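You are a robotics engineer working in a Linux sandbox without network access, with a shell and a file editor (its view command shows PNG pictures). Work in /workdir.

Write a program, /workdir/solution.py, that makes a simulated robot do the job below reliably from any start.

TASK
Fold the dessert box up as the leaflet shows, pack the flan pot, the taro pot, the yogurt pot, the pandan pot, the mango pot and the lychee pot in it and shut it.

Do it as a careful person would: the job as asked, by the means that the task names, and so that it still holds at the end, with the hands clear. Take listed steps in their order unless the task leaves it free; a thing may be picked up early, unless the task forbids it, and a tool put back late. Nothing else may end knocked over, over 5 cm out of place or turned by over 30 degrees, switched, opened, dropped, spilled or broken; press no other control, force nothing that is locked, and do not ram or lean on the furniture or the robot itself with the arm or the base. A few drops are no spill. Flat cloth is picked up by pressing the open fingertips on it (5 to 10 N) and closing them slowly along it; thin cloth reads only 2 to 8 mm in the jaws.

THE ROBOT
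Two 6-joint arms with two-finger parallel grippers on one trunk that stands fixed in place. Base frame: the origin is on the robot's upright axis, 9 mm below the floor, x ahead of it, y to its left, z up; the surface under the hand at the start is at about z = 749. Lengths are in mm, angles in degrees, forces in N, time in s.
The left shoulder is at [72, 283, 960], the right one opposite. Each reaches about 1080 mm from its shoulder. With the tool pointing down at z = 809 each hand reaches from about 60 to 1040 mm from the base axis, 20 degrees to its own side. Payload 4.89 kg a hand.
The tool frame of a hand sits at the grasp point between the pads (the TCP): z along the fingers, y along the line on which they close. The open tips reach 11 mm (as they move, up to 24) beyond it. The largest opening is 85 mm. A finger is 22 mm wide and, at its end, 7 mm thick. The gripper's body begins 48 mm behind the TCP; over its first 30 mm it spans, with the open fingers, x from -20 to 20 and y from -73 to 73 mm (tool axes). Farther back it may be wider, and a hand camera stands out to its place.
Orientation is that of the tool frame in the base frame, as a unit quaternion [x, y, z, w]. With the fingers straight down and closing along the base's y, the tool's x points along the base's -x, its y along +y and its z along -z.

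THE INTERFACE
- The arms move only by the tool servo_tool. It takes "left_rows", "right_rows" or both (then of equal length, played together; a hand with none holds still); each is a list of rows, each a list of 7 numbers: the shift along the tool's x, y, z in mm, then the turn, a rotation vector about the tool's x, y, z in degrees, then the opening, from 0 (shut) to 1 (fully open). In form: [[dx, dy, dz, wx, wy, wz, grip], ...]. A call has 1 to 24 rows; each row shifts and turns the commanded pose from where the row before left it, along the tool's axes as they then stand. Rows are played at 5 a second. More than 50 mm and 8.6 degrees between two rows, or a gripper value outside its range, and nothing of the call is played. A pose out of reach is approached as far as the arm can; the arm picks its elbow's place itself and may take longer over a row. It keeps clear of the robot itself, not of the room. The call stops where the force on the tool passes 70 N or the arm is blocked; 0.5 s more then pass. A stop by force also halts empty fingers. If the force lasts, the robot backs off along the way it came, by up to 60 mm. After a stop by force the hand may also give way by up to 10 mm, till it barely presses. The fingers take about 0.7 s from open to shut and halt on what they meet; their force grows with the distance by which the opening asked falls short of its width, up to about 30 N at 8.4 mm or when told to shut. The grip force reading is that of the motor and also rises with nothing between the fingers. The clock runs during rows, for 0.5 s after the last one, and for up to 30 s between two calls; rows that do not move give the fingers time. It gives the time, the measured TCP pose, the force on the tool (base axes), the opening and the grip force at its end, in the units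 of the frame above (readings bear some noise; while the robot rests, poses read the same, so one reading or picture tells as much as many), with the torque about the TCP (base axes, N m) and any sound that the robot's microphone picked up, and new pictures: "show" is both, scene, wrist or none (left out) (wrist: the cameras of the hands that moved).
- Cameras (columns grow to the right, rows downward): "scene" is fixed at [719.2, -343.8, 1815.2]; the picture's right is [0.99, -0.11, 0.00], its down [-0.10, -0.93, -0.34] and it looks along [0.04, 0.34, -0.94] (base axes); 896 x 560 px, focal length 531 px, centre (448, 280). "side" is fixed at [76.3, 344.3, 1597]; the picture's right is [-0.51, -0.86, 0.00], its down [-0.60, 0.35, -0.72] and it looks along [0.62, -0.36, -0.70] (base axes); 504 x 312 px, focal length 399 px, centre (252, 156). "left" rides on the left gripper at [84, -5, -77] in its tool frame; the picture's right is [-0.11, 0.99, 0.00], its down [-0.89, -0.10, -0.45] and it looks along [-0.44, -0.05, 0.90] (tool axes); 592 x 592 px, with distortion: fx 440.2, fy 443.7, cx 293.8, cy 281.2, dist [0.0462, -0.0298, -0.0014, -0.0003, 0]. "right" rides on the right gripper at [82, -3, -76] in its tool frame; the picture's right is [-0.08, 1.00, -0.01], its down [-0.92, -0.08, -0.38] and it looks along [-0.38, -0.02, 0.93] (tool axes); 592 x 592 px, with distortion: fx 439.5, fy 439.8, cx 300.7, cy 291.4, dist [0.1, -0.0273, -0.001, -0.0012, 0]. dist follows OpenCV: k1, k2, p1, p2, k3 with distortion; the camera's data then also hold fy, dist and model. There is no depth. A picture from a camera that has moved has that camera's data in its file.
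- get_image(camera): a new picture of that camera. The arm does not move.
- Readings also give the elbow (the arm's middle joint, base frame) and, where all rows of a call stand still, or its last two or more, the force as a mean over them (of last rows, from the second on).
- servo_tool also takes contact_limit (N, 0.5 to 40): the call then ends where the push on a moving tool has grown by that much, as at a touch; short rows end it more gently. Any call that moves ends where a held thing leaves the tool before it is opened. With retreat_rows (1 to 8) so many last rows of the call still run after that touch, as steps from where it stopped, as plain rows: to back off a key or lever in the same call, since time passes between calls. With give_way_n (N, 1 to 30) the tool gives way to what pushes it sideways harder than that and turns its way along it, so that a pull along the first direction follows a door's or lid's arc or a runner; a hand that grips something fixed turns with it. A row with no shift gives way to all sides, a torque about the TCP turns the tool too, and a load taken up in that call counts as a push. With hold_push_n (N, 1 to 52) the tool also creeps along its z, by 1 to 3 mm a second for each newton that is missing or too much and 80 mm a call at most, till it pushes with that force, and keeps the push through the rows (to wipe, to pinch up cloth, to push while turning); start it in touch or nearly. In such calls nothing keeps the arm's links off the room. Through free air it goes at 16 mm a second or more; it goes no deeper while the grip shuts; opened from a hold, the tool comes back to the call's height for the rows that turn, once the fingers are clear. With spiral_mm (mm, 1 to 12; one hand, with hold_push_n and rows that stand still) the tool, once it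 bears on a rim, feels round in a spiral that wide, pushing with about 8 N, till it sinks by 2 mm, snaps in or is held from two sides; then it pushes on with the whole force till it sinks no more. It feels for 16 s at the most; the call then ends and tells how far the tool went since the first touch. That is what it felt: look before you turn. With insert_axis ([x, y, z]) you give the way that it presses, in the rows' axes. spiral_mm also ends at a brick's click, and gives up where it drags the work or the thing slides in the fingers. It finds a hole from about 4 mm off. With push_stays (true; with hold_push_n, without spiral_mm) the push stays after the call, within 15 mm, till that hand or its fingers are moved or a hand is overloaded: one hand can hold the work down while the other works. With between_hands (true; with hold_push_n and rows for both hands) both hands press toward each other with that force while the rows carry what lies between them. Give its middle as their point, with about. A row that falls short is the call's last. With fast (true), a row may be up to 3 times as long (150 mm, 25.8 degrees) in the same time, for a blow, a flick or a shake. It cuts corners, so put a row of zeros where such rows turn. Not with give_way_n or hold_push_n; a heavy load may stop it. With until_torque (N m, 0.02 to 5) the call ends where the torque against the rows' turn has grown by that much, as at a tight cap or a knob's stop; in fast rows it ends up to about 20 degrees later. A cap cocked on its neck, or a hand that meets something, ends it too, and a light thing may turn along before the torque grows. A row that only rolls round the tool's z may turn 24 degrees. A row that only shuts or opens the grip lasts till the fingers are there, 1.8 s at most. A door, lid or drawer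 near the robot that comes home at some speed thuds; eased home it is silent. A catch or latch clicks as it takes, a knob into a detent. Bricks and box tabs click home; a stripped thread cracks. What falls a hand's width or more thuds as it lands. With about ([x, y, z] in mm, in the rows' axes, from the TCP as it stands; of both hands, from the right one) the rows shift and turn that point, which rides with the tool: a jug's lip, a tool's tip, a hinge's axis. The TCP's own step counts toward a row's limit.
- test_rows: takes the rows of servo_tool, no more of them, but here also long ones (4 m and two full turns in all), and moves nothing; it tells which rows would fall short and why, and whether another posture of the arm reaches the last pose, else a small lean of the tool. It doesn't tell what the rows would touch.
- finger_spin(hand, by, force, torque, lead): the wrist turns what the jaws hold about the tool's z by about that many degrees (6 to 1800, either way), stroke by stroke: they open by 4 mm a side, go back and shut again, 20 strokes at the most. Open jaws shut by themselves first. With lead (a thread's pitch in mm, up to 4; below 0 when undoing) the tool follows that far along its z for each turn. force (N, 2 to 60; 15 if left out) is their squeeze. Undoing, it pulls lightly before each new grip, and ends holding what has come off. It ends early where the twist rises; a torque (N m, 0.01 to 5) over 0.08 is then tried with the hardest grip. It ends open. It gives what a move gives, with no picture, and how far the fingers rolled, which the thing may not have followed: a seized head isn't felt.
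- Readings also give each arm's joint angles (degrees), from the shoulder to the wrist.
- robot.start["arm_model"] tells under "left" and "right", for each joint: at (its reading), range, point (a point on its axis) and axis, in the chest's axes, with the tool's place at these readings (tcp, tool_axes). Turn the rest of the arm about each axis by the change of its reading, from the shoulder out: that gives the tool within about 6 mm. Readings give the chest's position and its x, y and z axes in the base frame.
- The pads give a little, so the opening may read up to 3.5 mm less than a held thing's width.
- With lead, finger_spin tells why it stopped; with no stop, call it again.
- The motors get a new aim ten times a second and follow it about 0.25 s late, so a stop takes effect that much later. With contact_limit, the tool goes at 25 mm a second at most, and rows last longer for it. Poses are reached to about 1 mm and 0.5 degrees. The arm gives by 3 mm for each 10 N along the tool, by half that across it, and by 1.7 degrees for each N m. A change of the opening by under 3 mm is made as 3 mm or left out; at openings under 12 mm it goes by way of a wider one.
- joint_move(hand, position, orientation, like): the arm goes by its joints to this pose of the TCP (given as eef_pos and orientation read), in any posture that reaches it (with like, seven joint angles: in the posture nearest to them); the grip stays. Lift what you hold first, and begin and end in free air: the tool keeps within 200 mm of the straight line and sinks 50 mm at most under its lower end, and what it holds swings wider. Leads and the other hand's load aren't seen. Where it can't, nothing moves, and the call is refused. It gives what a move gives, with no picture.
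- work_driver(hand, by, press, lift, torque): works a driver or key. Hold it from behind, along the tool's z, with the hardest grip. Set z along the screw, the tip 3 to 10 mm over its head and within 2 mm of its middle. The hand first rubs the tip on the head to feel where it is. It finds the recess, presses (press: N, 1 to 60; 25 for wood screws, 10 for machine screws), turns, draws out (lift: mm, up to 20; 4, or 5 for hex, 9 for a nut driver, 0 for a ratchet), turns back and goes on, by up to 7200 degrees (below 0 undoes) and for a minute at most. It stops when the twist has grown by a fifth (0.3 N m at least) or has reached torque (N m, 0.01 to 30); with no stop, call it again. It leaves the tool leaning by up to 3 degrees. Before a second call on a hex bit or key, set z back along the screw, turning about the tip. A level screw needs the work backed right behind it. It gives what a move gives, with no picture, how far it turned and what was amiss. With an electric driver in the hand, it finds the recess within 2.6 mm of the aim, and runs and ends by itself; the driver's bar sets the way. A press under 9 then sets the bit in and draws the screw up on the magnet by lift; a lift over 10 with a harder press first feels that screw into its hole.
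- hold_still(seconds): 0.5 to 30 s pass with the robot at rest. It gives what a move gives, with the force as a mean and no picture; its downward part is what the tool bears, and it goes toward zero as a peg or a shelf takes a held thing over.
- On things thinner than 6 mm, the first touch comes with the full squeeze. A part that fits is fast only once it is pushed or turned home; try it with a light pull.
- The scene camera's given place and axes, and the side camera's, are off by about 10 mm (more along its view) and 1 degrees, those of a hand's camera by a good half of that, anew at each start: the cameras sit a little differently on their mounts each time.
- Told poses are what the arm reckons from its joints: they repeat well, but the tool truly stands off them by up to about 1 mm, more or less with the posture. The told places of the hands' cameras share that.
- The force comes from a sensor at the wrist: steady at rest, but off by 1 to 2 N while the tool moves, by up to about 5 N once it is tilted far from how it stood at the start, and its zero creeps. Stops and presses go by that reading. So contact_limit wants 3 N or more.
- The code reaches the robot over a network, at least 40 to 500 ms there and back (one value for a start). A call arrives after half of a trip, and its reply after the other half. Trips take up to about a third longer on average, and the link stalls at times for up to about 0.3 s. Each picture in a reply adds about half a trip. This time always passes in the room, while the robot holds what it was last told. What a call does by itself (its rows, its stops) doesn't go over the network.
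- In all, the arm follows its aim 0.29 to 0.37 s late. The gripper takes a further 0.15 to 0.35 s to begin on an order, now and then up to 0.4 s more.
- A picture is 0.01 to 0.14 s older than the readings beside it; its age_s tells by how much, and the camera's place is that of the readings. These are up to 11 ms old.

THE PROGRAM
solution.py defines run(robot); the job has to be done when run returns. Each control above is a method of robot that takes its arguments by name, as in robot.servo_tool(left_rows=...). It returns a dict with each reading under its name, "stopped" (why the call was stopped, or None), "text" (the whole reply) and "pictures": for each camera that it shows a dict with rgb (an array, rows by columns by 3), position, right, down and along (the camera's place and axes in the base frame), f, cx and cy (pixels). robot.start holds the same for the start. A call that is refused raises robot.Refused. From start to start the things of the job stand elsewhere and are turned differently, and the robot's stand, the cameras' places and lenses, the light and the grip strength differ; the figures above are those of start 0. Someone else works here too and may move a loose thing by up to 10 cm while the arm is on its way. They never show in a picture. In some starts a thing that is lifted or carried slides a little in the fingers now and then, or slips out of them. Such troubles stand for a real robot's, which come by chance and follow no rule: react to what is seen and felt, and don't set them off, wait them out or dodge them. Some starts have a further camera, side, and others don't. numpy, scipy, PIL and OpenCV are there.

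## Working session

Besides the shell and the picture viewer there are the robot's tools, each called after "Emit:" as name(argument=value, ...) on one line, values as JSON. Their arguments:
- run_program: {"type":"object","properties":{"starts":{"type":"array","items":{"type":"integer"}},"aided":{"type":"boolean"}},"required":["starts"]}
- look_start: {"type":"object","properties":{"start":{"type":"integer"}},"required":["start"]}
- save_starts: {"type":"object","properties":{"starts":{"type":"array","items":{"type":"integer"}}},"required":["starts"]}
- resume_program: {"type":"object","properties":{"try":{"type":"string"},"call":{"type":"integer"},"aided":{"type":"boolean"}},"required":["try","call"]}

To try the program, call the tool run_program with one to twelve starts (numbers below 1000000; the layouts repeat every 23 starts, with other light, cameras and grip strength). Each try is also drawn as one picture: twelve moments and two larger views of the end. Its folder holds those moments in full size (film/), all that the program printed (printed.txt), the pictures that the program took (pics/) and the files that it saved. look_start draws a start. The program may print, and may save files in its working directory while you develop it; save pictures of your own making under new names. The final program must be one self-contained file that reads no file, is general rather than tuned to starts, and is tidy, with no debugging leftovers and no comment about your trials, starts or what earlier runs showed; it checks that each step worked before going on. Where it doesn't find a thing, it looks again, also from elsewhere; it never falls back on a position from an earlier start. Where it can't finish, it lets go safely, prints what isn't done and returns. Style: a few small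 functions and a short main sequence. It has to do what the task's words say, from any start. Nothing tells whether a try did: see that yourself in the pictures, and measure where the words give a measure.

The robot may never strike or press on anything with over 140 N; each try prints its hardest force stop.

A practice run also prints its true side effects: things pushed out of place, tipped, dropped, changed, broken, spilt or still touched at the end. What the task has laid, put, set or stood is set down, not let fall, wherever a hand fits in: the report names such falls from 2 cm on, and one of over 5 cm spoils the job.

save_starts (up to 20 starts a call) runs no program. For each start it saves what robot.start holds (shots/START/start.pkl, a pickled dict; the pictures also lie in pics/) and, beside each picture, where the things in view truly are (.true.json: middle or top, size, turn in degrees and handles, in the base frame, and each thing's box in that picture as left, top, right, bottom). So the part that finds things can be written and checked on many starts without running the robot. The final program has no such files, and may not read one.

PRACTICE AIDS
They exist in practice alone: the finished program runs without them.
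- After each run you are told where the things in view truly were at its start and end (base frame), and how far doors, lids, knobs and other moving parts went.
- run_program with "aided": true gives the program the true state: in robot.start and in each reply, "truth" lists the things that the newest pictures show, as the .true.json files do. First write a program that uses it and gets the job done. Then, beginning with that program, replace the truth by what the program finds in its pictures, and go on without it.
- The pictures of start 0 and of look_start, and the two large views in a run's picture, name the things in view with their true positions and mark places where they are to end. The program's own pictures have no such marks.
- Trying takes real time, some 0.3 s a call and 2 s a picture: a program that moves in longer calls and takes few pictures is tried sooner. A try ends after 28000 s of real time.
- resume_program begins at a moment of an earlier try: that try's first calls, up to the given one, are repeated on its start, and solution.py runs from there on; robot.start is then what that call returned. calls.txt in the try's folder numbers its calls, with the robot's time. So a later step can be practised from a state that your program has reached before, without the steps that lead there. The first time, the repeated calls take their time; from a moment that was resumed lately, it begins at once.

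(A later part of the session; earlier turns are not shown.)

```bash
cd /workdir && wc -l src/* && cat src/a_geo.py src/b_arms.py
```

```text
  133 src/a_geo.py
  148 src/b_arms.py
  301 src/c_see.py
   77 src/d_plan.py
  205 src/e_fold.py
  248 src/f_pack.py
   29 src/g_main.py
 1141 total
"""Folds the dessert box over the table's edge, packs the six pots in it and shuts it."""
import re
import warnings
from contextlib import contextmanager, suppress
from functools import partial

import cv2
import numpy as np
from scipy import ndimage
from scipy.optimize import least_squares
from scipy.signal import fftconvolve
from scipy.spatial.transform import Rotation

HANDS = ("left", "right")
OTHER = {"left": "right", "right": "left"}
SIGN = {"left": 1, "right": -1}
U, V, UP = np.eye(3)
FULL_GAP = 85.0
CRUISE = 910.0
CARD = 3.0
POTS, POT_RADIUS, POT_HEIGHT = 6, 25.0, 24.0
FLAT, ENDS, TRAY = ("front", "sides", "lid"), ("front", "lid"), ("front top", "side tops")
OPEN = TRAY + ("lid",)
MIRROR = np.array([-1, 1, 1])
MIDDLE = 55 * V


class Trouble(Exception):
    """A step that could not be done."""


def need(condition, complaint):
    if not condition:
        raise Trouble(complaint)


# ---------------------------------------------------------------- geometry

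def unit(v):
    return v / np.maximum(np.linalg.norm(v, axis=-1, keepdims=True), 1e-9)


def heading(deg):
    a = np.radians(deg)
    return np.stack([np.cos(a), np.sin(a), 0 * a], -1)


def bearing(v):
    return np.degrees(np.arctan2(v[1], v[0]))


def wrapped(deg):
    return (deg + 180) % 360 - 180


def apart(a, b):
    """Distance as seen from above."""
    return np.linalg.norm(a[..., :2] - b[..., :2], axis=-1)


def turn(rotvec_deg):
    return Rotation.from_rotvec(rotvec_deg, degrees=True).as_matrix()


def swung(hinge, out, angle, reach, behind=0.0):
    """The point `reach` from a hinge and `behind` a panel that has been folded up by `angle`."""
    c, s = heading(angle)[:2]
    return hinge + (reach * c + behind * s) * out + (reach * s - behind * c) * UP


class Frame:
    """Axes that lie on the table top."""

    def __init__(self, origin, yaw):
        self.origin, self.yaw = np.array(origin, float), yaw
        self.axes = turn(yaw * UP)

    def at(self, point):
        return self.origin + point @ self.axes.T

    def local(self, point):
        return (point - self.origin) @ self.axes

    def pose(self, point, lean, camera, gap=0.0, finger=0 * U):
        """A hand's pose in these axes, with its camera on the side `camera`."""
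        return hand_pose(self.at(point), self.axes @ lean, bearing(-self.axes @ camera), gap, self.axes @ finger)


class Box(Frame):
    """Centred on the box's floor, U across it and V toward the lid. w and d are half its width and depth."""

    def __init__(self, origin, yaw, w, d, h):
        super().__init__(origin, yaw)
        self.w, self.d, self.h = w, d, h
        self.lid, self.flap = 2 * d - 10.3, h - 9.7

    def placed(self, point, at, yaw):
        """The same box turned to `yaw`, with its `point` lying on `at`."""
        return Box(at - turn(yaw * UP) @ point, yaw, self.w, self.d, self.h)

    def facing(self, axis, direction):
        """That way along an axis of the box which points toward `direction`."""
        return axis if self.axes @ axis @ direction > 0 else -axis

    def side(self, hand):
        return self.facing(U, SIGN[hand] * V)

    def outline(self, part):
        """One half of the rim of a part of the flat blank, or of the finished tray."""
        w, d, h = self.w, self.d, self.h
        front, ear, side, lid = -d - 2 * h - 4.2, 1.6 - d - 0.6 * w, w + h - 0.5, d + h + self.lid
        corners = {
            "front": [(0, front), (0.38 * w, front), (0.4 * w, front - 3), (0.71 * w, front - 3), (0.73 * w, front),
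                      (w - 5.5, front), (w - 3, ear - 3)],
            "sides": [(w + 3, ear), (side - 11, ear), (side - 2, ear + 21), (side - 2, 3.5 - d), (side, 3.5 - d),
                      (side, d - 3.5), (side - 2, d - 3.5), (side - 2, d + 33)],
            "lid": [(w + 14, d + h + 11), (side - 12.5, d + h + 0.4 * self.lid), (side - 12.5, lid - 27),
                    (w - 4, lid - 7), (w - 9, lid), (w - 21, lid + self.flap), (0, lid + self.flap)],
            "front top": [(0, -d - 1.5), (w, -d - 1.5)],
            "side tops": [(w + 1.5, 5 - d), (w + 1.5, d - 20)]}[part]
        return np.array([(u, v, h + 1.5 if part in TRAY else CARD) for u, v in corners])

    def shape(self, parts=FLAT):
        half = np.vstack([self.outline(part) for part in parts])
        return self.at(np.vstack([half, half[::-1] * MIRROR]))

    def way_to(self, goal):
        spin = wrapped(goal.yaw - self.yaw)
        return [self.placed(MIDDLE, (1 - k) * self.at(MIDDLE) + k * goal.at(MIDDLE), self.yaw + k * spin)
                for k in np.linspace(0, 1, max(8, 2 + int(abs(spin) / 6)))]


TYPICAL = Box([0, 0, 0], 0, 98, 76, 55)


# ---------------------------------------------------------------- moving

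def tool_axes(lean, roll):
    """Fingers down, rolled about the vertical, the wrist then leant toward `lean` (degrees)."""
    return turn([-lean[1], lean[0], 0]) @ turn(roll * UP) @ np.diag([-1.0, 1.0, -1.0])


def finger_length(gap):
    """How far the fingertips reach beyond the TCP at this opening."""
    return np.sqrt(57.0 ** 2 - (gap / 2 - 5.6) ** 2) - 32.4


def hand_pose(tip, lean=(0, 0), roll=0.0, gap=0.0, finger=0 * U):
    """[x, y, z, lean x, lean y, roll, gap] of the point midway between the fingertips.

    With `finger` (a direction), `tip` is the pad's edge of the finger on that side."""
    across = tool_axes(lean, roll)[:, 1]
    return np.array([*(tip - np.sign(across @ finger) * across * gap / 2), lean[0], lean[1], roll, gap])


def shifted(pose, by, gap=None):
    return np.array([*(pose[:3] + by), *pose[3:6], pose[6] if gap is None else gap])


def pointing(pose):
    return tool_axes(pose[3:5], pose[5])[:, 2]


def tcp_of(pose):
    return pose[:3] - finger_length(pose[6]) * pointing(pose), tool_axes(pose[3:5], pose[5])


def row_between(a, b):
    (from_at, from_axes), (to_at, to_axes) = tcp_of(a), tcp_of(b)
    spin = Rotation.from_matrix(from_axes.T @ to_axes).as_rotvec(degrees=True)
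    return [float(x) for x in (*(to_at - from_at) @ from_axes, *spin, np.clip(b[6] / FULL_GAP, 0, 1))]


def arm_base(hand):
    return 60 * U + 420 * SIGN[hand] * V


def wrist_of(hand, pose):
    """How far the arm has to stretch for a pose, and how far its wrist has to roll."""
    wrist = pose[:3] - 250 * pointing(pose)
    return apart(wrist, arm_base(hand)) + 0.02 * pose[3:5] @ pose[3:5], wrapped(pose[5] - bearing(wrist - arm_base(hand)))


def strain(hand, pose):
    """Over 1 where a pose is at the end of the arm's reach or of its wrist's roll."""
    stretch, roll = wrist_of(hand, pose)
    return max(stretch / 900, 370 / stretch, abs(roll) / 162)


class Arms:
    """Moves the hands through poses and keeps track of what was commanded."""

    def __init__(self, robot):
        self.robot, self.reply, self.clicks = robot, robot.start, 0
        self.aim = {hand: self.measured(hand, min(FULL_GAP, self.gap(hand))) for hand in HANDS}
        self.mounts = {hand: np.zeros(6) for hand in HANDS}

    def gap(self, hand):
        return self.reply[hand + "_finger_gap"]

    def force(self, hand):
        return np.array(self.reply[hand + "_contact_force"])

    def measured(self, hand, gap=None):
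        gap = self.aim[hand][6] if gap is None else gap
        axes = Rotation.from_quat(self.reply[hand + "_orientation"]).as_matrix()
        lean = -unit(axes[:2, 2]) * np.degrees(np.arccos(min(1.0, -axes[2, 2])))
        tip = self.reply[hand + "_eef_pos"] + finger_length(gap) * axes[:, 2]
        return hand_pose(tip, lean, bearing(turn([lean[1], -lean[0], 0]) @ -axes[:, 0]), gap)

    def steps(self, hand, poses, speed):
        path = [self.aim[hand]]
        for pose in poses:
            start, change = path[-1], pose - path[-1]
            roll = wrist_of(hand, pose)[1] - wrist_of(hand, start)[1]
            change[5] = roll + wrapped(change[5] - roll)
            count = max(np.linalg.norm(change[:3]) * 5 / speed, np.linalg.norm(change[3:6]) / 6.5, 1)
            path += [start + change * k for k in np.linspace(0, 1, int(np.ceil(count)) + 1)[1:]]
        return path

    def move_both(self, ways, speed=190, loaded=False, **options):
        """Plays each hand's poses at `speed` mm/s, passing over those out of reach. True if the last was reached.

        Card that slides off the pads stops a call as a lost load does, and that ends the other hand's press too."""
        paths = {hand: self.steps(hand, poses, speed) for hand, poses in ways.items()}
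        count, idle = max(map(len, paths.values())), {hand: [self.aim[hand]] for hand in HANDS if hand not in ways}
        paths = {hand: ndimage.zoom(path, (count / len(path), 1), order=1, mode="nearest") for hand, path in paths.items()}
        for first in range(0, count - 1, 24):
            parts = {hand: path[first:first + 25] for hand, path in paths.items()}
            rows = {hand + "_rows": list(map(row_between, part, part[1:])) for hand, part in parts.items()}
            self.reply = self.robot.servo_tool(show="none", **rows, **options)
            self.clicks += self.reply["text"].count("click")
            short, slid = (re.search(rf"row (\d+).*{why}", self.reply["text"]) for why in ("short by", "left the tool"))
            row = int((short or slid)[1]) if short or slid else -1
            for hand, part in parts.items():
                self.aim[hand] = self.measured(hand, part[row][6]) if short else part[row]
            rest = {hand: path[first + row + bool(short):] for hand, path in paths.items()}
            if self.reply["stopped"]:
                self.aim = {hand: self.measured(hand) for hand in HANDS}
                return bool(slid) and not loaded and (not idle or self.move_both(idle)) and self.move_both(rest, speed, **options)
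            if short:
                return first + row < count - 1 and self.move_both(rest, speed, loaded, **options)
        return True

    def move(self, hand, *poses, speed=190, **options):
        return self.move_both({hand: poses}, speed, **options)

    def shift(self, hand, by, speed=190, **options):
        return self.move(hand, shifted(self.aim[hand], by), speed=speed, **options)

    def jaws(self, hand, gap):
        self.move(hand, shifted(self.aim[hand], 0 * U, gap))
        return self.gap(hand)

    def lift(self, hand, by=30):
        self.shift(hand, by * UP, speed=60)

    def travel(self, hand, pose, height, careful=0.0):
        """Up to `height`, across and down to the pose. False if it met something on the last `careful` mm."""
        here, near = self.aim[hand], shifted(pose, careful * UP)
        rise, over = (shifted(p, max(0, height - p[2]) * UP) for p in (here, near))
        need(self.move(hand, rise, over, near), f"the {hand} hand did not get to its place")
        return not careful or self.move(hand, pose, speed=25, contact_limit=8)

    def rise(self):
        for hand in HANDS:
            if self.aim[hand][2] < CRUISE:
                self.shift(hand, (CRUISE - self.aim[hand][2]) * UP)

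    def rest(self, hand):
        pose = hand_pose([560, 500 * SIGN[hand], 960], roll=-60 * SIGN[hand], gap=self.aim[hand][6])
        if apart(pose, self.aim[hand]) > 10:
            self.travel(hand, pose, CRUISE)

    def wait(self, seconds):
        self.reply = self.robot.hold_still(seconds=seconds)

    def look(self, poses):
        self.move_both({hand: [pose] * 3 for hand, pose in poses.items()}, 220)
        return [View(self.robot.get_image(camera=hand)["pictures"][hand], hand, self.measured(hand), self.mounts[hand])
                for hand in poses]
```

```bash
cd /workdir && cat src/e_fold.py
```

```text
# ---------------------------------------------------------------- holding and shifting the box

@contextmanager
def pressing(arms, box, hand):
    """Meanwhile the hand presses the card under its tips on the table."""
    arms.shift(hand, (box.origin[2] - 10.5 - arms.aim[hand][2]) * UP, speed=35)
    st(arms, box, "hold", hand)  #D
    need(arms.force(hand)[2] > 12 and arms.measured(hand)[2] < box.origin[2] + 8, "the box could not be held down")
    yield
    arms.lift(hand)
    arms.rest(hand)


def holding(arms, box, hand, point, away, lean=10):
    arms.rest(OTHER[hand])
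    free = arms.travel(hand, box.pose(point + 30 * UP, lean * away, away, 40), box.origin[2] + 90, 40)
    need(free, "something lies where the box is to be held")
    return pressing(arms, box, hand)


def rocking(arms, box, hand, out, reach):
    """Rocks the box about the foot of its back wall until the part toward `out` lies flat, and holds that."""
    side = box.side(hand)
    arc = [box.pose(swung(box.d * V + 25 * side, out, a, reach, -4), 12 * side, side) for a in np.linspace(66, 0, 12)]
    arms.rest(OTHER[hand])
    arms.travel(hand, arc[0], box.origin[2] + 220)
    arms.move(hand, *arc, speed=60)
    return pressing(arms, box, hand)


def grip_wall(arms, box, hand, pose, depth):
    arms.rest(OTHER[hand])
    need(arms.travel(hand, pose, box.origin[2] + 120, depth + 10) and arms.jaws(hand, 0) > CARD / 2, "a wall could not be gripped")


def release(arms, hand):
    arms.jaws(hand, 50)
    arms.lift(hand, 50)


def drag(arms, box, goal):
    hand, way = nearer_hand(box.origin), goal.origin - box.origin
    arms.rest(OTHER[hand])
    arms.travel(hand, hand_pose(box.at(20 * V + 20 * UP)), box.origin[2] + 85)
    arms.shift(hand, -22 * UP, speed=30)
    arms.shift(hand, way + 7 * unit(way), speed=80)
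    arms.lift(hand)


def carry(arms, box, goal, walls=(U, -U)):
    """Slides the box to the goal by one of these side walls, with the hand and grip that strain least."""
    ways = [(hand, [b.pose(box.w * wall + 20 * V + (box.h - 32) * UP, 0 * U, camera) for b in box.way_to(goal)])
            for hand in HANDS for wall in walls for camera in (V, -V)]
    hand, way = min(ways, key=lambda option: max(strain(option[0], pose) for pose in option[1]))
    grip_wall(arms, box, hand, shifted(way[0], 0 * U, 60), 32)
    arms.move(hand, *way, speed=90)
    st(arms, goal, "carried", hand)  #D
    release(arms, hand)


def bring(arms, box, goal, parts, shift, *how):
    for _ in range(3):
        shift(arms, box, goal, *how)
        box = locate(arms, goal, parts)
        if apart(box.origin, goal.origin) < 8 and abs(wrapped(box.yaw - goal.yaw)) < 5:
            return box
    raise Trouble("the box could not be slid to the table's edge")


# ---------------------------------------------------------------- folding

def lay_over(arms, box, hand, hinge, out, length, camera, angle, seconds, away=0 * U):
    """Folds up a panel that juts over the table's edge, holds the crease, and feels that the panel came along."""
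    hinge = hinge + CARD / 2 * UP

    def at(fold, reach):
        lean = np.interp(fold, [10, 70], [40, 10 if length < 70 else 25]) * out + np.interp(fold, [20, 90], [0, 1]) * away
        return box.pose(swung(hinge, out, fold, reach, CARD / 2), lean, camera, np.interp(fold, [50, 130, 160], [60, 30, 20]), out)

    def arc(first, last):
        return [at(fold, length - 12) for fold in np.linspace(first, last, 2 + int(abs(last - first) / 9))]

    def missing():
        pose = arms.measured(hand)
        pad = box.local(hand_pose(pose[:3], pose[3:5], *pose[5:], -box.axes @ out)[:3]) - hinge
        return angle - np.degrees(np.arctan2(pad[2], pad @ out))

    below, upright = -np.degrees(16 / length), min(angle, 100)
    arms.travel(hand, shifted(at(0, length + 20), 25 * UP), box.origin[2] + 100)
    arms.move(hand, at(below, length + 20), *arc(below, angle + 3), speed=max(55, length / 2))
    for _ in range(5):
        if angle == upright or missing() < 2 or np.linalg.norm(arms.force(hand)) > 35:
            break
        arms.shift(hand, -min(6, missing() + 2) * UP, speed=20)
    st(arms, box, f"sweep {angle - missing():.0f}", hand); ang(arms, "folded", hand)  #D
    arms.wait(seconds)
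    pinch = box.pose(swung(hinge, out, upright, length - 14), (90 - upright) * out + away, camera)
    arms.move(hand, *arc(angle, upright), shifted(pinch, -10 * box.axes @ out, 23), pinch, pinch, pinch, speed=80)
    st(arms, box, "pinch", hand)  #D
    need(arms.gap(hand) > CARD / 2, "a panel slipped off the finger")
    arms.move(hand, *arc(upright, angle / 2), speed=80)
    ang(arms, "released", hand)  #D


def fold_ear(arms, box, hand, end):
    """Swings an ear inward with shut jaws, then creases it between the jaws against its side wall."""
    side = box.side(hand)

    def at(inside, beyond, gap=0, z=box.h - 32, lean=3):
        return box.pose((box.w - inside) * side + (box.d - 3.5 + beyond) * end + z * UP, lean * side, -V, gap, -side)

    low = [at(*point, 0, 9, 15) for point in ((-72, 26), (-55, 44), (-30, 54), (0, 54), (18, 44))]
    need(arms.travel(hand, low[0], box.origin[2] + 85, 50), "something lies beside an ear")
    arms.move(hand, *low, at(28, 28), at(30, 19), at(30, 19, 54), speed=60)
    arms.move(hand, at(27, 0, 52), at(24, -22, 50), at(15, -24, 17), speed=50)
    st(arms, box, f"ear {arms.reply[hand + '_finger_force']}", hand)  #D
    arms.move(hand, *[at(1.5, -24, 0)] * 3, speed=30)
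    st(arms, box, "ear", hand)  #D
    need(arms.gap(hand) > 1.5 * CARD, "an ear did not fold in")
    arms.move(hand, at(24, -22, 50), at(27, 0, 52), at(27, 22, 52), speed=50)
    ang(arms, "released", hand)  #D


def roll_front(arms, box, hand):
    """Raises the front wall and rolls the inner wall over the ears."""
    side = box.side(hand)
    lay_over(arms, box, hand, 40 * side - box.d * V, -V, 2 * box.h + 5, side, 90, 1)
    foot = 40 * side - box.d * V + CARD / 2 * UP
    top = foot + (box.h - 0.7) * UP

    def at(point, lean, gap=70):
        return box.pose(point, -lean * V, side, gap, V)

    arms.travel(hand, at(swung(foot, -V, 22, 2 * box.h + 35), 45), box.origin[2] + 130)
    arms.move(hand, *[at(swung(foot, -V, a, box.h + 38, 4), 45) for a in range(30, 91, 10)], speed=70)
    arms.move(hand, *[at(swung(top, -V, a, 38, 4), 45 - (a - 90) / 4.5) for a in range(105, 181, 15)], speed=40)
    st(arms, box, "over", hand); ang(arms, "over", hand)  #D
    for a, reach in ((180, 32), (200, 32), (220, 33), (230, box.h - 18), (240, box.h - 12), (250, box.h - 10)):
        tip, lean = swung(top + 7 * V, -V, a, reach, CARD / 2), (270 - a) / 4
        arms.move(hand, at(tip, lean, (tip[1] + box.d + 2) / np.cos(np.radians(lean))), speed=20)
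        st(arms, box, f"down {a}", hand)  #D
        need(arms.force(hand)[2] < 25, "the inner wall jammed")


def lock_front(arms, box, hand):
    """Squeezes the double wall, rocking it so that the tabs slide to their slots, and presses them home."""
    def at(z, gap=0, lean=0, inside=3.5):
        return box.pose(40 * box.side(hand) + (inside - box.d) * V + z * UP, -lean * V, box.side(hand), gap)

    for rock in (8, 12, 16):
        arms.move(hand, at(18), *[at(18, 0, lean, 2) for lean in (0, rock, 0, rock, 0)], speed=15)
        st(arms, box, f"squeeze {arms.reply[hand + '_finger_force']}"); ang(arms, "squeeze", hand)  #D
        need(arms.gap(hand) < 5 * CARD, "the inner wall did not go home")
        arms.jaws(hand, 30)
        arms.move(hand, at(box.h + 14, 30), at(box.h + 14), at(box.h + 12), speed=60)
        arms.move(hand, at(box.h - 10), at(box.h + 14), speed=25)
        st(arms, box, "press", hand); ang(arms, "press", hand)  #D
        if arms.clicks:
            return
        arms.jaws(hand, 30)
        arms.move(hand, at(14, 30), speed=60)
    raise Trouble("the inner wall's tabs did not click")


def fold_tray(arms, box, table, stops):
    side, end, hand = overhang(box, table)
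    box = bring(arms, box, stops.side_out, FLAT, drag)
    with holding(arms, box, hand, (box.d - 24) * end - 45 * side, end, 22):
        lay_over(arms, box, OTHER[hand], box.w * side + 10 * end, side, box.h, -end, 157, 4)
    box = bring(arms, box, stops.front_out, ENDS, carry, [side])
    hand = nearer_hand(-box.axes @ side)
    with holding(arms, box, OTHER[hand], 8 * V + 42 * side, side):
        lay_over(arms, box, hand, -box.w * side - (box.d - 17) * V, -side, box.h, -V, 157, 4)
        for end in (-V, V):
            fold_ear(arms, box, hand, end)
    with holding(arms, box, hand, 8 * V - 42 * side, -side):
        for end in (V, -V):
            fold_ear(arms, box, OTHER[hand], end)
    box = locate(arms, box, ENDS)
    with holding(arms, box, OTHER[hand], 62 * V - 14 * side, side, 17):
        roll_front(arms, box, hand)
        lock_front(arms, box, hand)
    return box


def fold_lid(arms, box, stops):
    """Creases the back wall, the wings and the flap. The flap keeps some spring, which will hold the lid shut."""
    carry(arms, box, stops.halfway)
    box = bring(arms, stops.halfway, stops.lid_out, OPEN, carry)
    far = min(HANDS, key=stops.far_strain)
    near, side, lid_end = OTHER[far], -box.side(far), (box.d + box.h + box.lid) * V
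    with holding(arms, box, far, -35 * side, -side, 22):
        lay_over(arms, box, near, 50 * side + box.d * V, V, box.h + box.lid + box.flap, side, 88, 2)
        arms.shift(near, 50 * UP + 30 * box.axes @ V)
    box = locate(arms, box, TRAY)
    for hand in (far, near):
        with rocking(arms, box, OTHER[hand], V, box.h + box.lid - 86):
            lay_over(arms, box, hand, lid_end - 35 * V + (box.w - 4) * box.side(hand), box.side(hand), box.h - 10, V, 162, 4)
            if hand == near:
                lay_over(arms, box, hand, lid_end + 40 * side, V, box.flap, side, 97, 2, 12 * side)
    with rocking(arms, box, far, -V, 75):
        pass
    return bring(arms, box, stops.packing, TRAY, carry)
```

```bash
cd /workdir && cat src/f_pack.py src/g_main.py
```

```text
# ---------------------------------------------------------------- the pots

def pot_pose(pot, roll, lean, gap=FULL_GAP):
    """The hand astride a pot's rim, leant away from its camera's side."""
    tip = pot + (9 + lean / 35) * UP - 11 * np.tan(np.radians(lean)) * heading(roll)
    return hand_pose(tip, lean * heading(roll), roll, gap)


def sideways(hand, point):
    """The bearing toward which a hand at this point leans with ease."""
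    return bearing(point - arm_base(hand)) + 115 * SIGN[hand]


def freest_roll(table, i, hand, lean, wanted):
    def cost(roll):
        fingers_and_camera = table.pots[i] + 45 * heading(roll + np.array([90, 180, 270]))
        return (1000 * max(strain(hand, pot_pose(table.pots[i], roll, lean)), 0.98) + 0.02 * abs(wrapped(roll - wanted))
                - min(table.clearance(fingers_and_camera, i).min(), 30))

    return min(range(0, 360, 5), key=cost)


def follow_pot(arms, table, i, view):
    """Updates a pot's place from this view, or else from a new survey. True if it stood where it was thought to."""
    def unclaimed(places):
        return [p for p in places if all(apart(p, pot) > POT_RADIUS for j, pot in enumerate(table.pots) if j != i)]

    was = table.pots[i]
    around = was + PATCH
    seen = unclaimed(peaks(ring_score(view, around), around))
    found = seen or unclaimed(table.find_pots(survey(arms)))
    need(found, "a pot was lost from sight")
    table.pots[i] = min(found, key=lambda p: apart(p, was))
    return bool(seen) and apart(table.pots[i], was) < 10


def take_pot(arms, table, i, hand, lean, wanted):
    """Looks at the pot from close by and grips it. Gives its width."""
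    for _ in range(5):
        roll = freest_roll(table, i, hand, lean, wanted)
        astride = pot_pose(table.pots[i], roll, lean)
        back = -pointing(astride)
        arms.travel(hand, shifted(astride, 50 * back), table.origin[2] + 110)
        view, = arms.look({hand: arms.aim[hand]})
        if follow_pot(arms, table, i, view):
            table.pots[i], width = fit_rim(view, table.pots[i])
            astride = pot_pose(table.pots[i], roll, lean, width + 14)
            arms.move(hand, shifted(astride, 30 * back))
            if arms.move(hand, astride, speed=25, contact_limit=8) and arms.jaws(hand, width - 7) > width - 5.5:
                note(arms, f"took {i} {hand[0]}", None, table.pots[i][:2], pot_errors(arms, table)[i], "roll", roll, "w", width, arms.gap(hand), arms.reply[hand + "_finger_force"])  #D
                return width
            arms.jaws(hand, width + 14)
        note(arms, "pot missed", None, i, table.pots[i], arms.gap(hand))  #D
    raise Trouble("a pot could not be gripped")


def find_fallen(arms, table, i, hand):
    """Looks straight down on a pot that has slipped. Gives the way its lid faces if it lies on its side."""
    arms.rise()
    for height in (150, 20, 20):
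        around, above = table.pots[i] + PATCH, pot_pose(table.pots[i], sideways(hand, table.pots[i]), 25)
        view, = arms.look({hand: shifted(above, height * UP - 95 * pointing(above))})
        blob = light_blob(view, around, table.clearance(around, i) > 4)
        keep(arms, **{f"blob{arms.robot.n}": [view, around, table.clearance(around, i) > 4]})  #D
        if not len(blob):
            return None
        table.pots[i] = blob.mean(0)
    return lid_side(blob)


def stand_up(arms, table, i, hand, width, spot):
    """Tilts a pot that lies on its side back on its base at `spot`. A hemmed-in one is first fetched out by its ends."""
    for _ in range(3):
        lid = find_fallen(arms, table, i, hand)
        if lid is None:
            return
        free = table.clearance(table.pots[i] + 42 * np.cross(lid, [UP, -UP]), i).min() > 0
        size, spin, lean, way = (width, 0, 42, sideways(hand, spot)) if free else (width / 2, 90, 0, bearing(-lid))
        astride = min((hand_pose(table.pots[i] + 7 * free * lid + 12 * UP, roll=bearing(lid) + spin + flip, gap=size + 18)
                       for flip in (0, 180)), key=lambda pose: abs(wrist_of(hand, pose)[1]))
        need(arms.travel(hand, astride, table.origin[2] + 115, 55), "a fallen pot could not be gripped")
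        arms.jaws(hand, size - 7)
        note(arms, "LYING", None, table.pots[i], bearing(lid), free, arms.gap(hand), arms.reply[hand + "_finger_force"])  #D
        tilted = hand_pose(spot + lean * (UP / 6 - heading(way) / 2) + 11 * UP, lean * heading(way), astride[5] + way - bearing(-lid), size - 7)
        arms.travel(hand, tilted, table.origin[2] + 55, 25)
        arms.jaws(hand, size + 18)
        arms.lift(hand, 60)
        table.pots[i] = spot


def set_down(arms, hand, down):
    """Lowers a pot. Where a finger grazes the card on the way, it edges aside and presses a little harder."""
    for limit in (6, 12, 18):
        arms.move(hand, shifted(down, -1.5 * UP), speed=25, contact_limit=limit)
        note(arms, "put", None, arms.measured(hand)[:3] - down[:3], arms.force(hand), arms.gap(hand), arms.reply["stopped"])  #D
        if arms.measured(hand)[2] < down[2] + 6:
            return True
        down = shifted(down, 2.5 * heading(down[5]))
        arms.shift(hand, 2.5 * heading(down[5]) + 2 * UP)
        note(arms, "RETRY put", None)  #D
    return False


def move_pot(arms, table, i, hand, lean, roll, way_for):
    """Carries a pot low along the way that `way_for` gives for its place and width. True if it stands at the end of it."""
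    arms.rest(OTHER[hand])
    width = take_pot(arms, table, i, hand, lean, roll)
    start, stood, places = arms.aim[hand], table.pots[i], way_for(table.pots[i], width)
    *way, down = [shifted(start, 36 * UP)] + [pot_pose(place, roll, lean, width - 7) for place in places]
    there = arms.move(hand, *way, shifted(down, 28 * UP), speed=130, loaded=True)
    if arms.gap(hand) < width - 5.5:
        note(arms, "SLIPPED", None, arms.aim[hand], arms.gap(hand))  #D
        table.pots[i] = table.under(arms.aim[hand])
        stand_up(arms, table, i, hand, width, stood)
        return False
    placed = there and set_down(arms, hand, down)
    if placed:
        table.pots[i] = table.under(places[-1])
    else:
        note(arms, "RETRY back", None)  #D
        arms.travel(hand, start, way[-1][2], 25)
    arms.jaws(hand, width + 5)
    arms.lift(hand, 60)
    return placed


def park(arms, table, moves):
    for i, hand, spot in sorted(moves, key=lambda move: move[1]):
        lean = 35 if apart(table.pots[i], arm_base(hand)) > 880 else 0
        roll = freest_roll(table, i, hand, lean, -60 * SIGN[hand])
        roll += bearing(spot - arm_base(hand)) - bearing(table.pots[i] - arm_base(hand))
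        tries = (move_pot(arms, table, i, hand, lean, roll, lambda *_: [spot + 36 * UP, spot]) for _ in range(4))
        need(any(tries), "a pot could not be moved out of the way")


def way_in(box, side, row, corner, pot, width):
    """A pot's way over a wall to its place, in two rows of three that leave room for the wings and the flap."""
    foremost = 28 + 1.5 * width - box.d
    back = max(foremost, (foremost + box.d - 17 - width / 2) / 2)
    place = (back if row > 0 else back - width - 3) * V + corner * min(width + 8, box.w - 39) * side
    start = box.local(pot)
    if abs(start[0]) > box.w + 100:
        start[1] = 0
    rising = [start.clip([-box.w - off, -box.d - off, z], [box.w + off, -20, z]) for off, z in ((100, 36), (65, box.h + 10))]
    return box.at(np.array([*rising, place + (box.h + 10) * UP, place + CARD * UP]))


def pots_in(arms, box):
    grid = box.at(CARD * UP) + PATCH
    return peaks(np.max([ring_score(view, grid) for view in box_views(arms, box)], 0), grid)


def pack_pot(arms, box, table, i, hand, row, corner):
    for _ in range(4):
        table.off_box, side = distance_from(filled([box.shape(OPEN)])), box.side(hand)
        roll = bearing(-box.axes @ (side + row * V if corner else V))
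        if move_pot(arms, table, i, hand, 25 * corner, roll, partial(way_in, box, side, row, corner)):
            return box
        box = locate(arms, box, TRAY)
    raise Trouble("a pot could not be put in the box")


def pack(arms, box, table):
    hands = pot_hands(table)
    waiting = {hand: [i for i in range(POTS) if hands[i] == hand] for hand in HANDS}
    for hand, row, corner in (("left", -1, 0), ("right", 1, 0), ("right", 1, 1), ("right", -1, 1), ("left", -1, 1), ("left", 1, 1)):
        box = pack_pot(arms, box, table, waiting[hand].pop(), hand, row, corner)
    log(*[f"{n[:4]}{box.local(np.array(t['centre']))}/{t['tilt']}" for n, t in arms.robot.T.items() if n.endswith("pot")])  #D
    need(len(pots_in(arms, box)) >= POTS, "not all the pots stand in the box")
    return locate(arms, box, TRAY)


# ---------------------------------------------------------------- shutting

def lifting_pose(box, camera, angle):
    """Shut jaws under the lid's end, when back wall and lid have together been folded by `angle`."""
    foot = box.d * V + CARD / 2 * UP
    hinge, reach = (foot, box.h + box.lid - 28) if angle < 90 else (foot + box.h * UP, box.lid - 0.3 * angle)
    point = swung(hinge, V, angle, reach, CARD / 2)
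    return box.pose(swung(point, V, -45, np.interp(angle, [45, 135], [12, 2])), 45 * V, camera)


def forked_pose(box, camera, ajar, slack=0):
    """One finger on the lid and the other behind the back wall, so that the box can't slide away."""
    top = box.d * V + (box.h + CARD / 2) * UP
    on_lid, behind = swung(top, V, 180 - ajar, 66, CARD / 2), top + (CARD / 2 + slack) * V - 12 * UP
    across = on_lid - behind
    return box.pose((on_lid + behind) / 2, np.degrees(np.arctan2(across[2], -across[1])) * V, camera, np.linalg.norm(across))


def guiding_pose(box, side, point):
    """Shut jaws with the rear edge of their tips on a point."""
    return box.pose(point - 11.5 * V - 2 * UP, 15 * side - 10 * V, side - 4 * V)


def close_lid(arms, box, front):
    """The hand at the front holds the box and then tucks the flap in, while the other brings the lid down."""
    back, side = OTHER[front], box.side(front)
    corner = (box.w - 30) * side - (box.d - 3.5) * V + (box.h - 12) * UP
    grip_wall(arms, box, front, box.pose(corner, 40 * side, side, 36), 21)
    arms.travel(back, shifted(lifting_pose(box, -side, 20), 45 * box.axes @ V), box.origin[2] + 200)
    arms.move(back, *[lifting_pose(box, -side, a) for a in np.linspace(20, 125, 12)], speed=90)
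    st(arms, box, "110"); ang(arms, "110")  #D
    arms.jaws(front, 30)
    arms.shift(front, -33 * pointing(arms.aim[front]), speed=60)
    arms.shift(front, 100 * box.axes @ side)
    arms.move(back, *[lifting_pose(box, -side, a) for a in (133, 140)], speed=60)
    ang(arms, "140")  #D
    arms.move(back, forked_pose(box, -side, 38, 10), speed=50)
    arms.move(back, forked_pose(box, -side, 34), forked_pose(box, -side, 29), speed=30)
    st(arms, box, "fork", back); ang(arms, "fork")  #D
    hinge = swung(box.d * V + (box.h + CARD / 2) * UP, -V, 29, box.lid)
    arc = [guiding_pose(box, side, swung(hinge, V, a, box.flap - 12, CARD / 2)) for a in range(170, 255, 12)]
    arms.travel(front, arc[0], box.origin[2] + 170)
    arms.move(front, *arc, speed=30)
    st(arms, box, "guide"); ang(arms, "guide", "scene", front)  #D
    ajar = np.degrees((box.flap - 6) / box.lid)
    arms.move_both({front: [guiding_pose(box, side, (17 - box.d) * V + (box.h + 7) * UP)], back: [forked_pose(box, -side, ajar)]}, 15)
    arms.move(back, forked_pose(box, -side, ajar - 4), speed=15)
    st(arms, box, "in"); ang(arms, "in", "scene", front)  #D
    arms.shift(front, -30 * box.axes @ V, speed=40)
    arms.move(back, *[forked_pose(box, -side, ajar) for ajar in (8, 3, 0, -4)], speed=15)
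    st(arms, box, "close", back); ang(arms, "close", "scene", front)  #D
    arms.wait(3)
    arms.shift(back, box.axes @ (15 * UP + 8 * V), speed=40)
    ang(arms, "let go", "scene", front)  #D


def is_shut(arms, box, hand):
    """A lid that is down hides the pots but, seen low from behind, not the top of the front wall."""
    if pots_in(arms, box):
        return False
    arms.rest(OTHER[hand])
    view, = arms.look({hand: box.pose((box.d + 90) * V + 170 * UP, 15 * V, V, FULL_GAP)})
    keep(arms, shut=[view], shutbox=box); note(arms, "shut", None, rim_offsets(view, box, ["front top"], 15)[2])  #D
    return np.mean(abs(rim_offsets(view, box, ["front top"], 15)[2]) < 7) > 0.5


def shut(arms, box, hand):
    for _ in range(2):
        close_lid(arms, box, hand)
        box = locate(arms, box, TRAY)
        if is_shut(arms, box, hand):
            return
        note(arms, "RETRY shut", None)  #D
    raise Trouble("the lid did not stay down")


# ---------------------------------------------------------------- the job

def withdraw(arms):
    for hand in HANDS:
        with suppress(Trouble, arms.robot.Refused):
            arms.jaws(hand, min(FULL_GAP, arms.gap(hand) + 10))
            arms.lift(hand, 60)
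            arms.rest(hand)


def run(robot):
    robot = Spy(robot)  #D
    arms, to_do = Arms(robot), ["fold the box", "pack the pots", "shut the lid"]
    try:
        box, table = measure(arms)
        stops, moves = plan(box, table)
        park(arms, table, moves)
        keep(arms, table=table, box=box)  #D
        box = fold_tray(arms, box, table, stops)
        box = fold_lid(arms, box, stops)
        to_do.pop(0)
        box = pack(arms, box, table)
        to_do.pop(0)
        shut(arms, box, min(HANDS, key=stops.far_strain))
    except (Trouble, robot.Refused) as trouble:
        print(f"Not done: {', '.join(to_do)} ({trouble}).")
    withdraw(arms)
```

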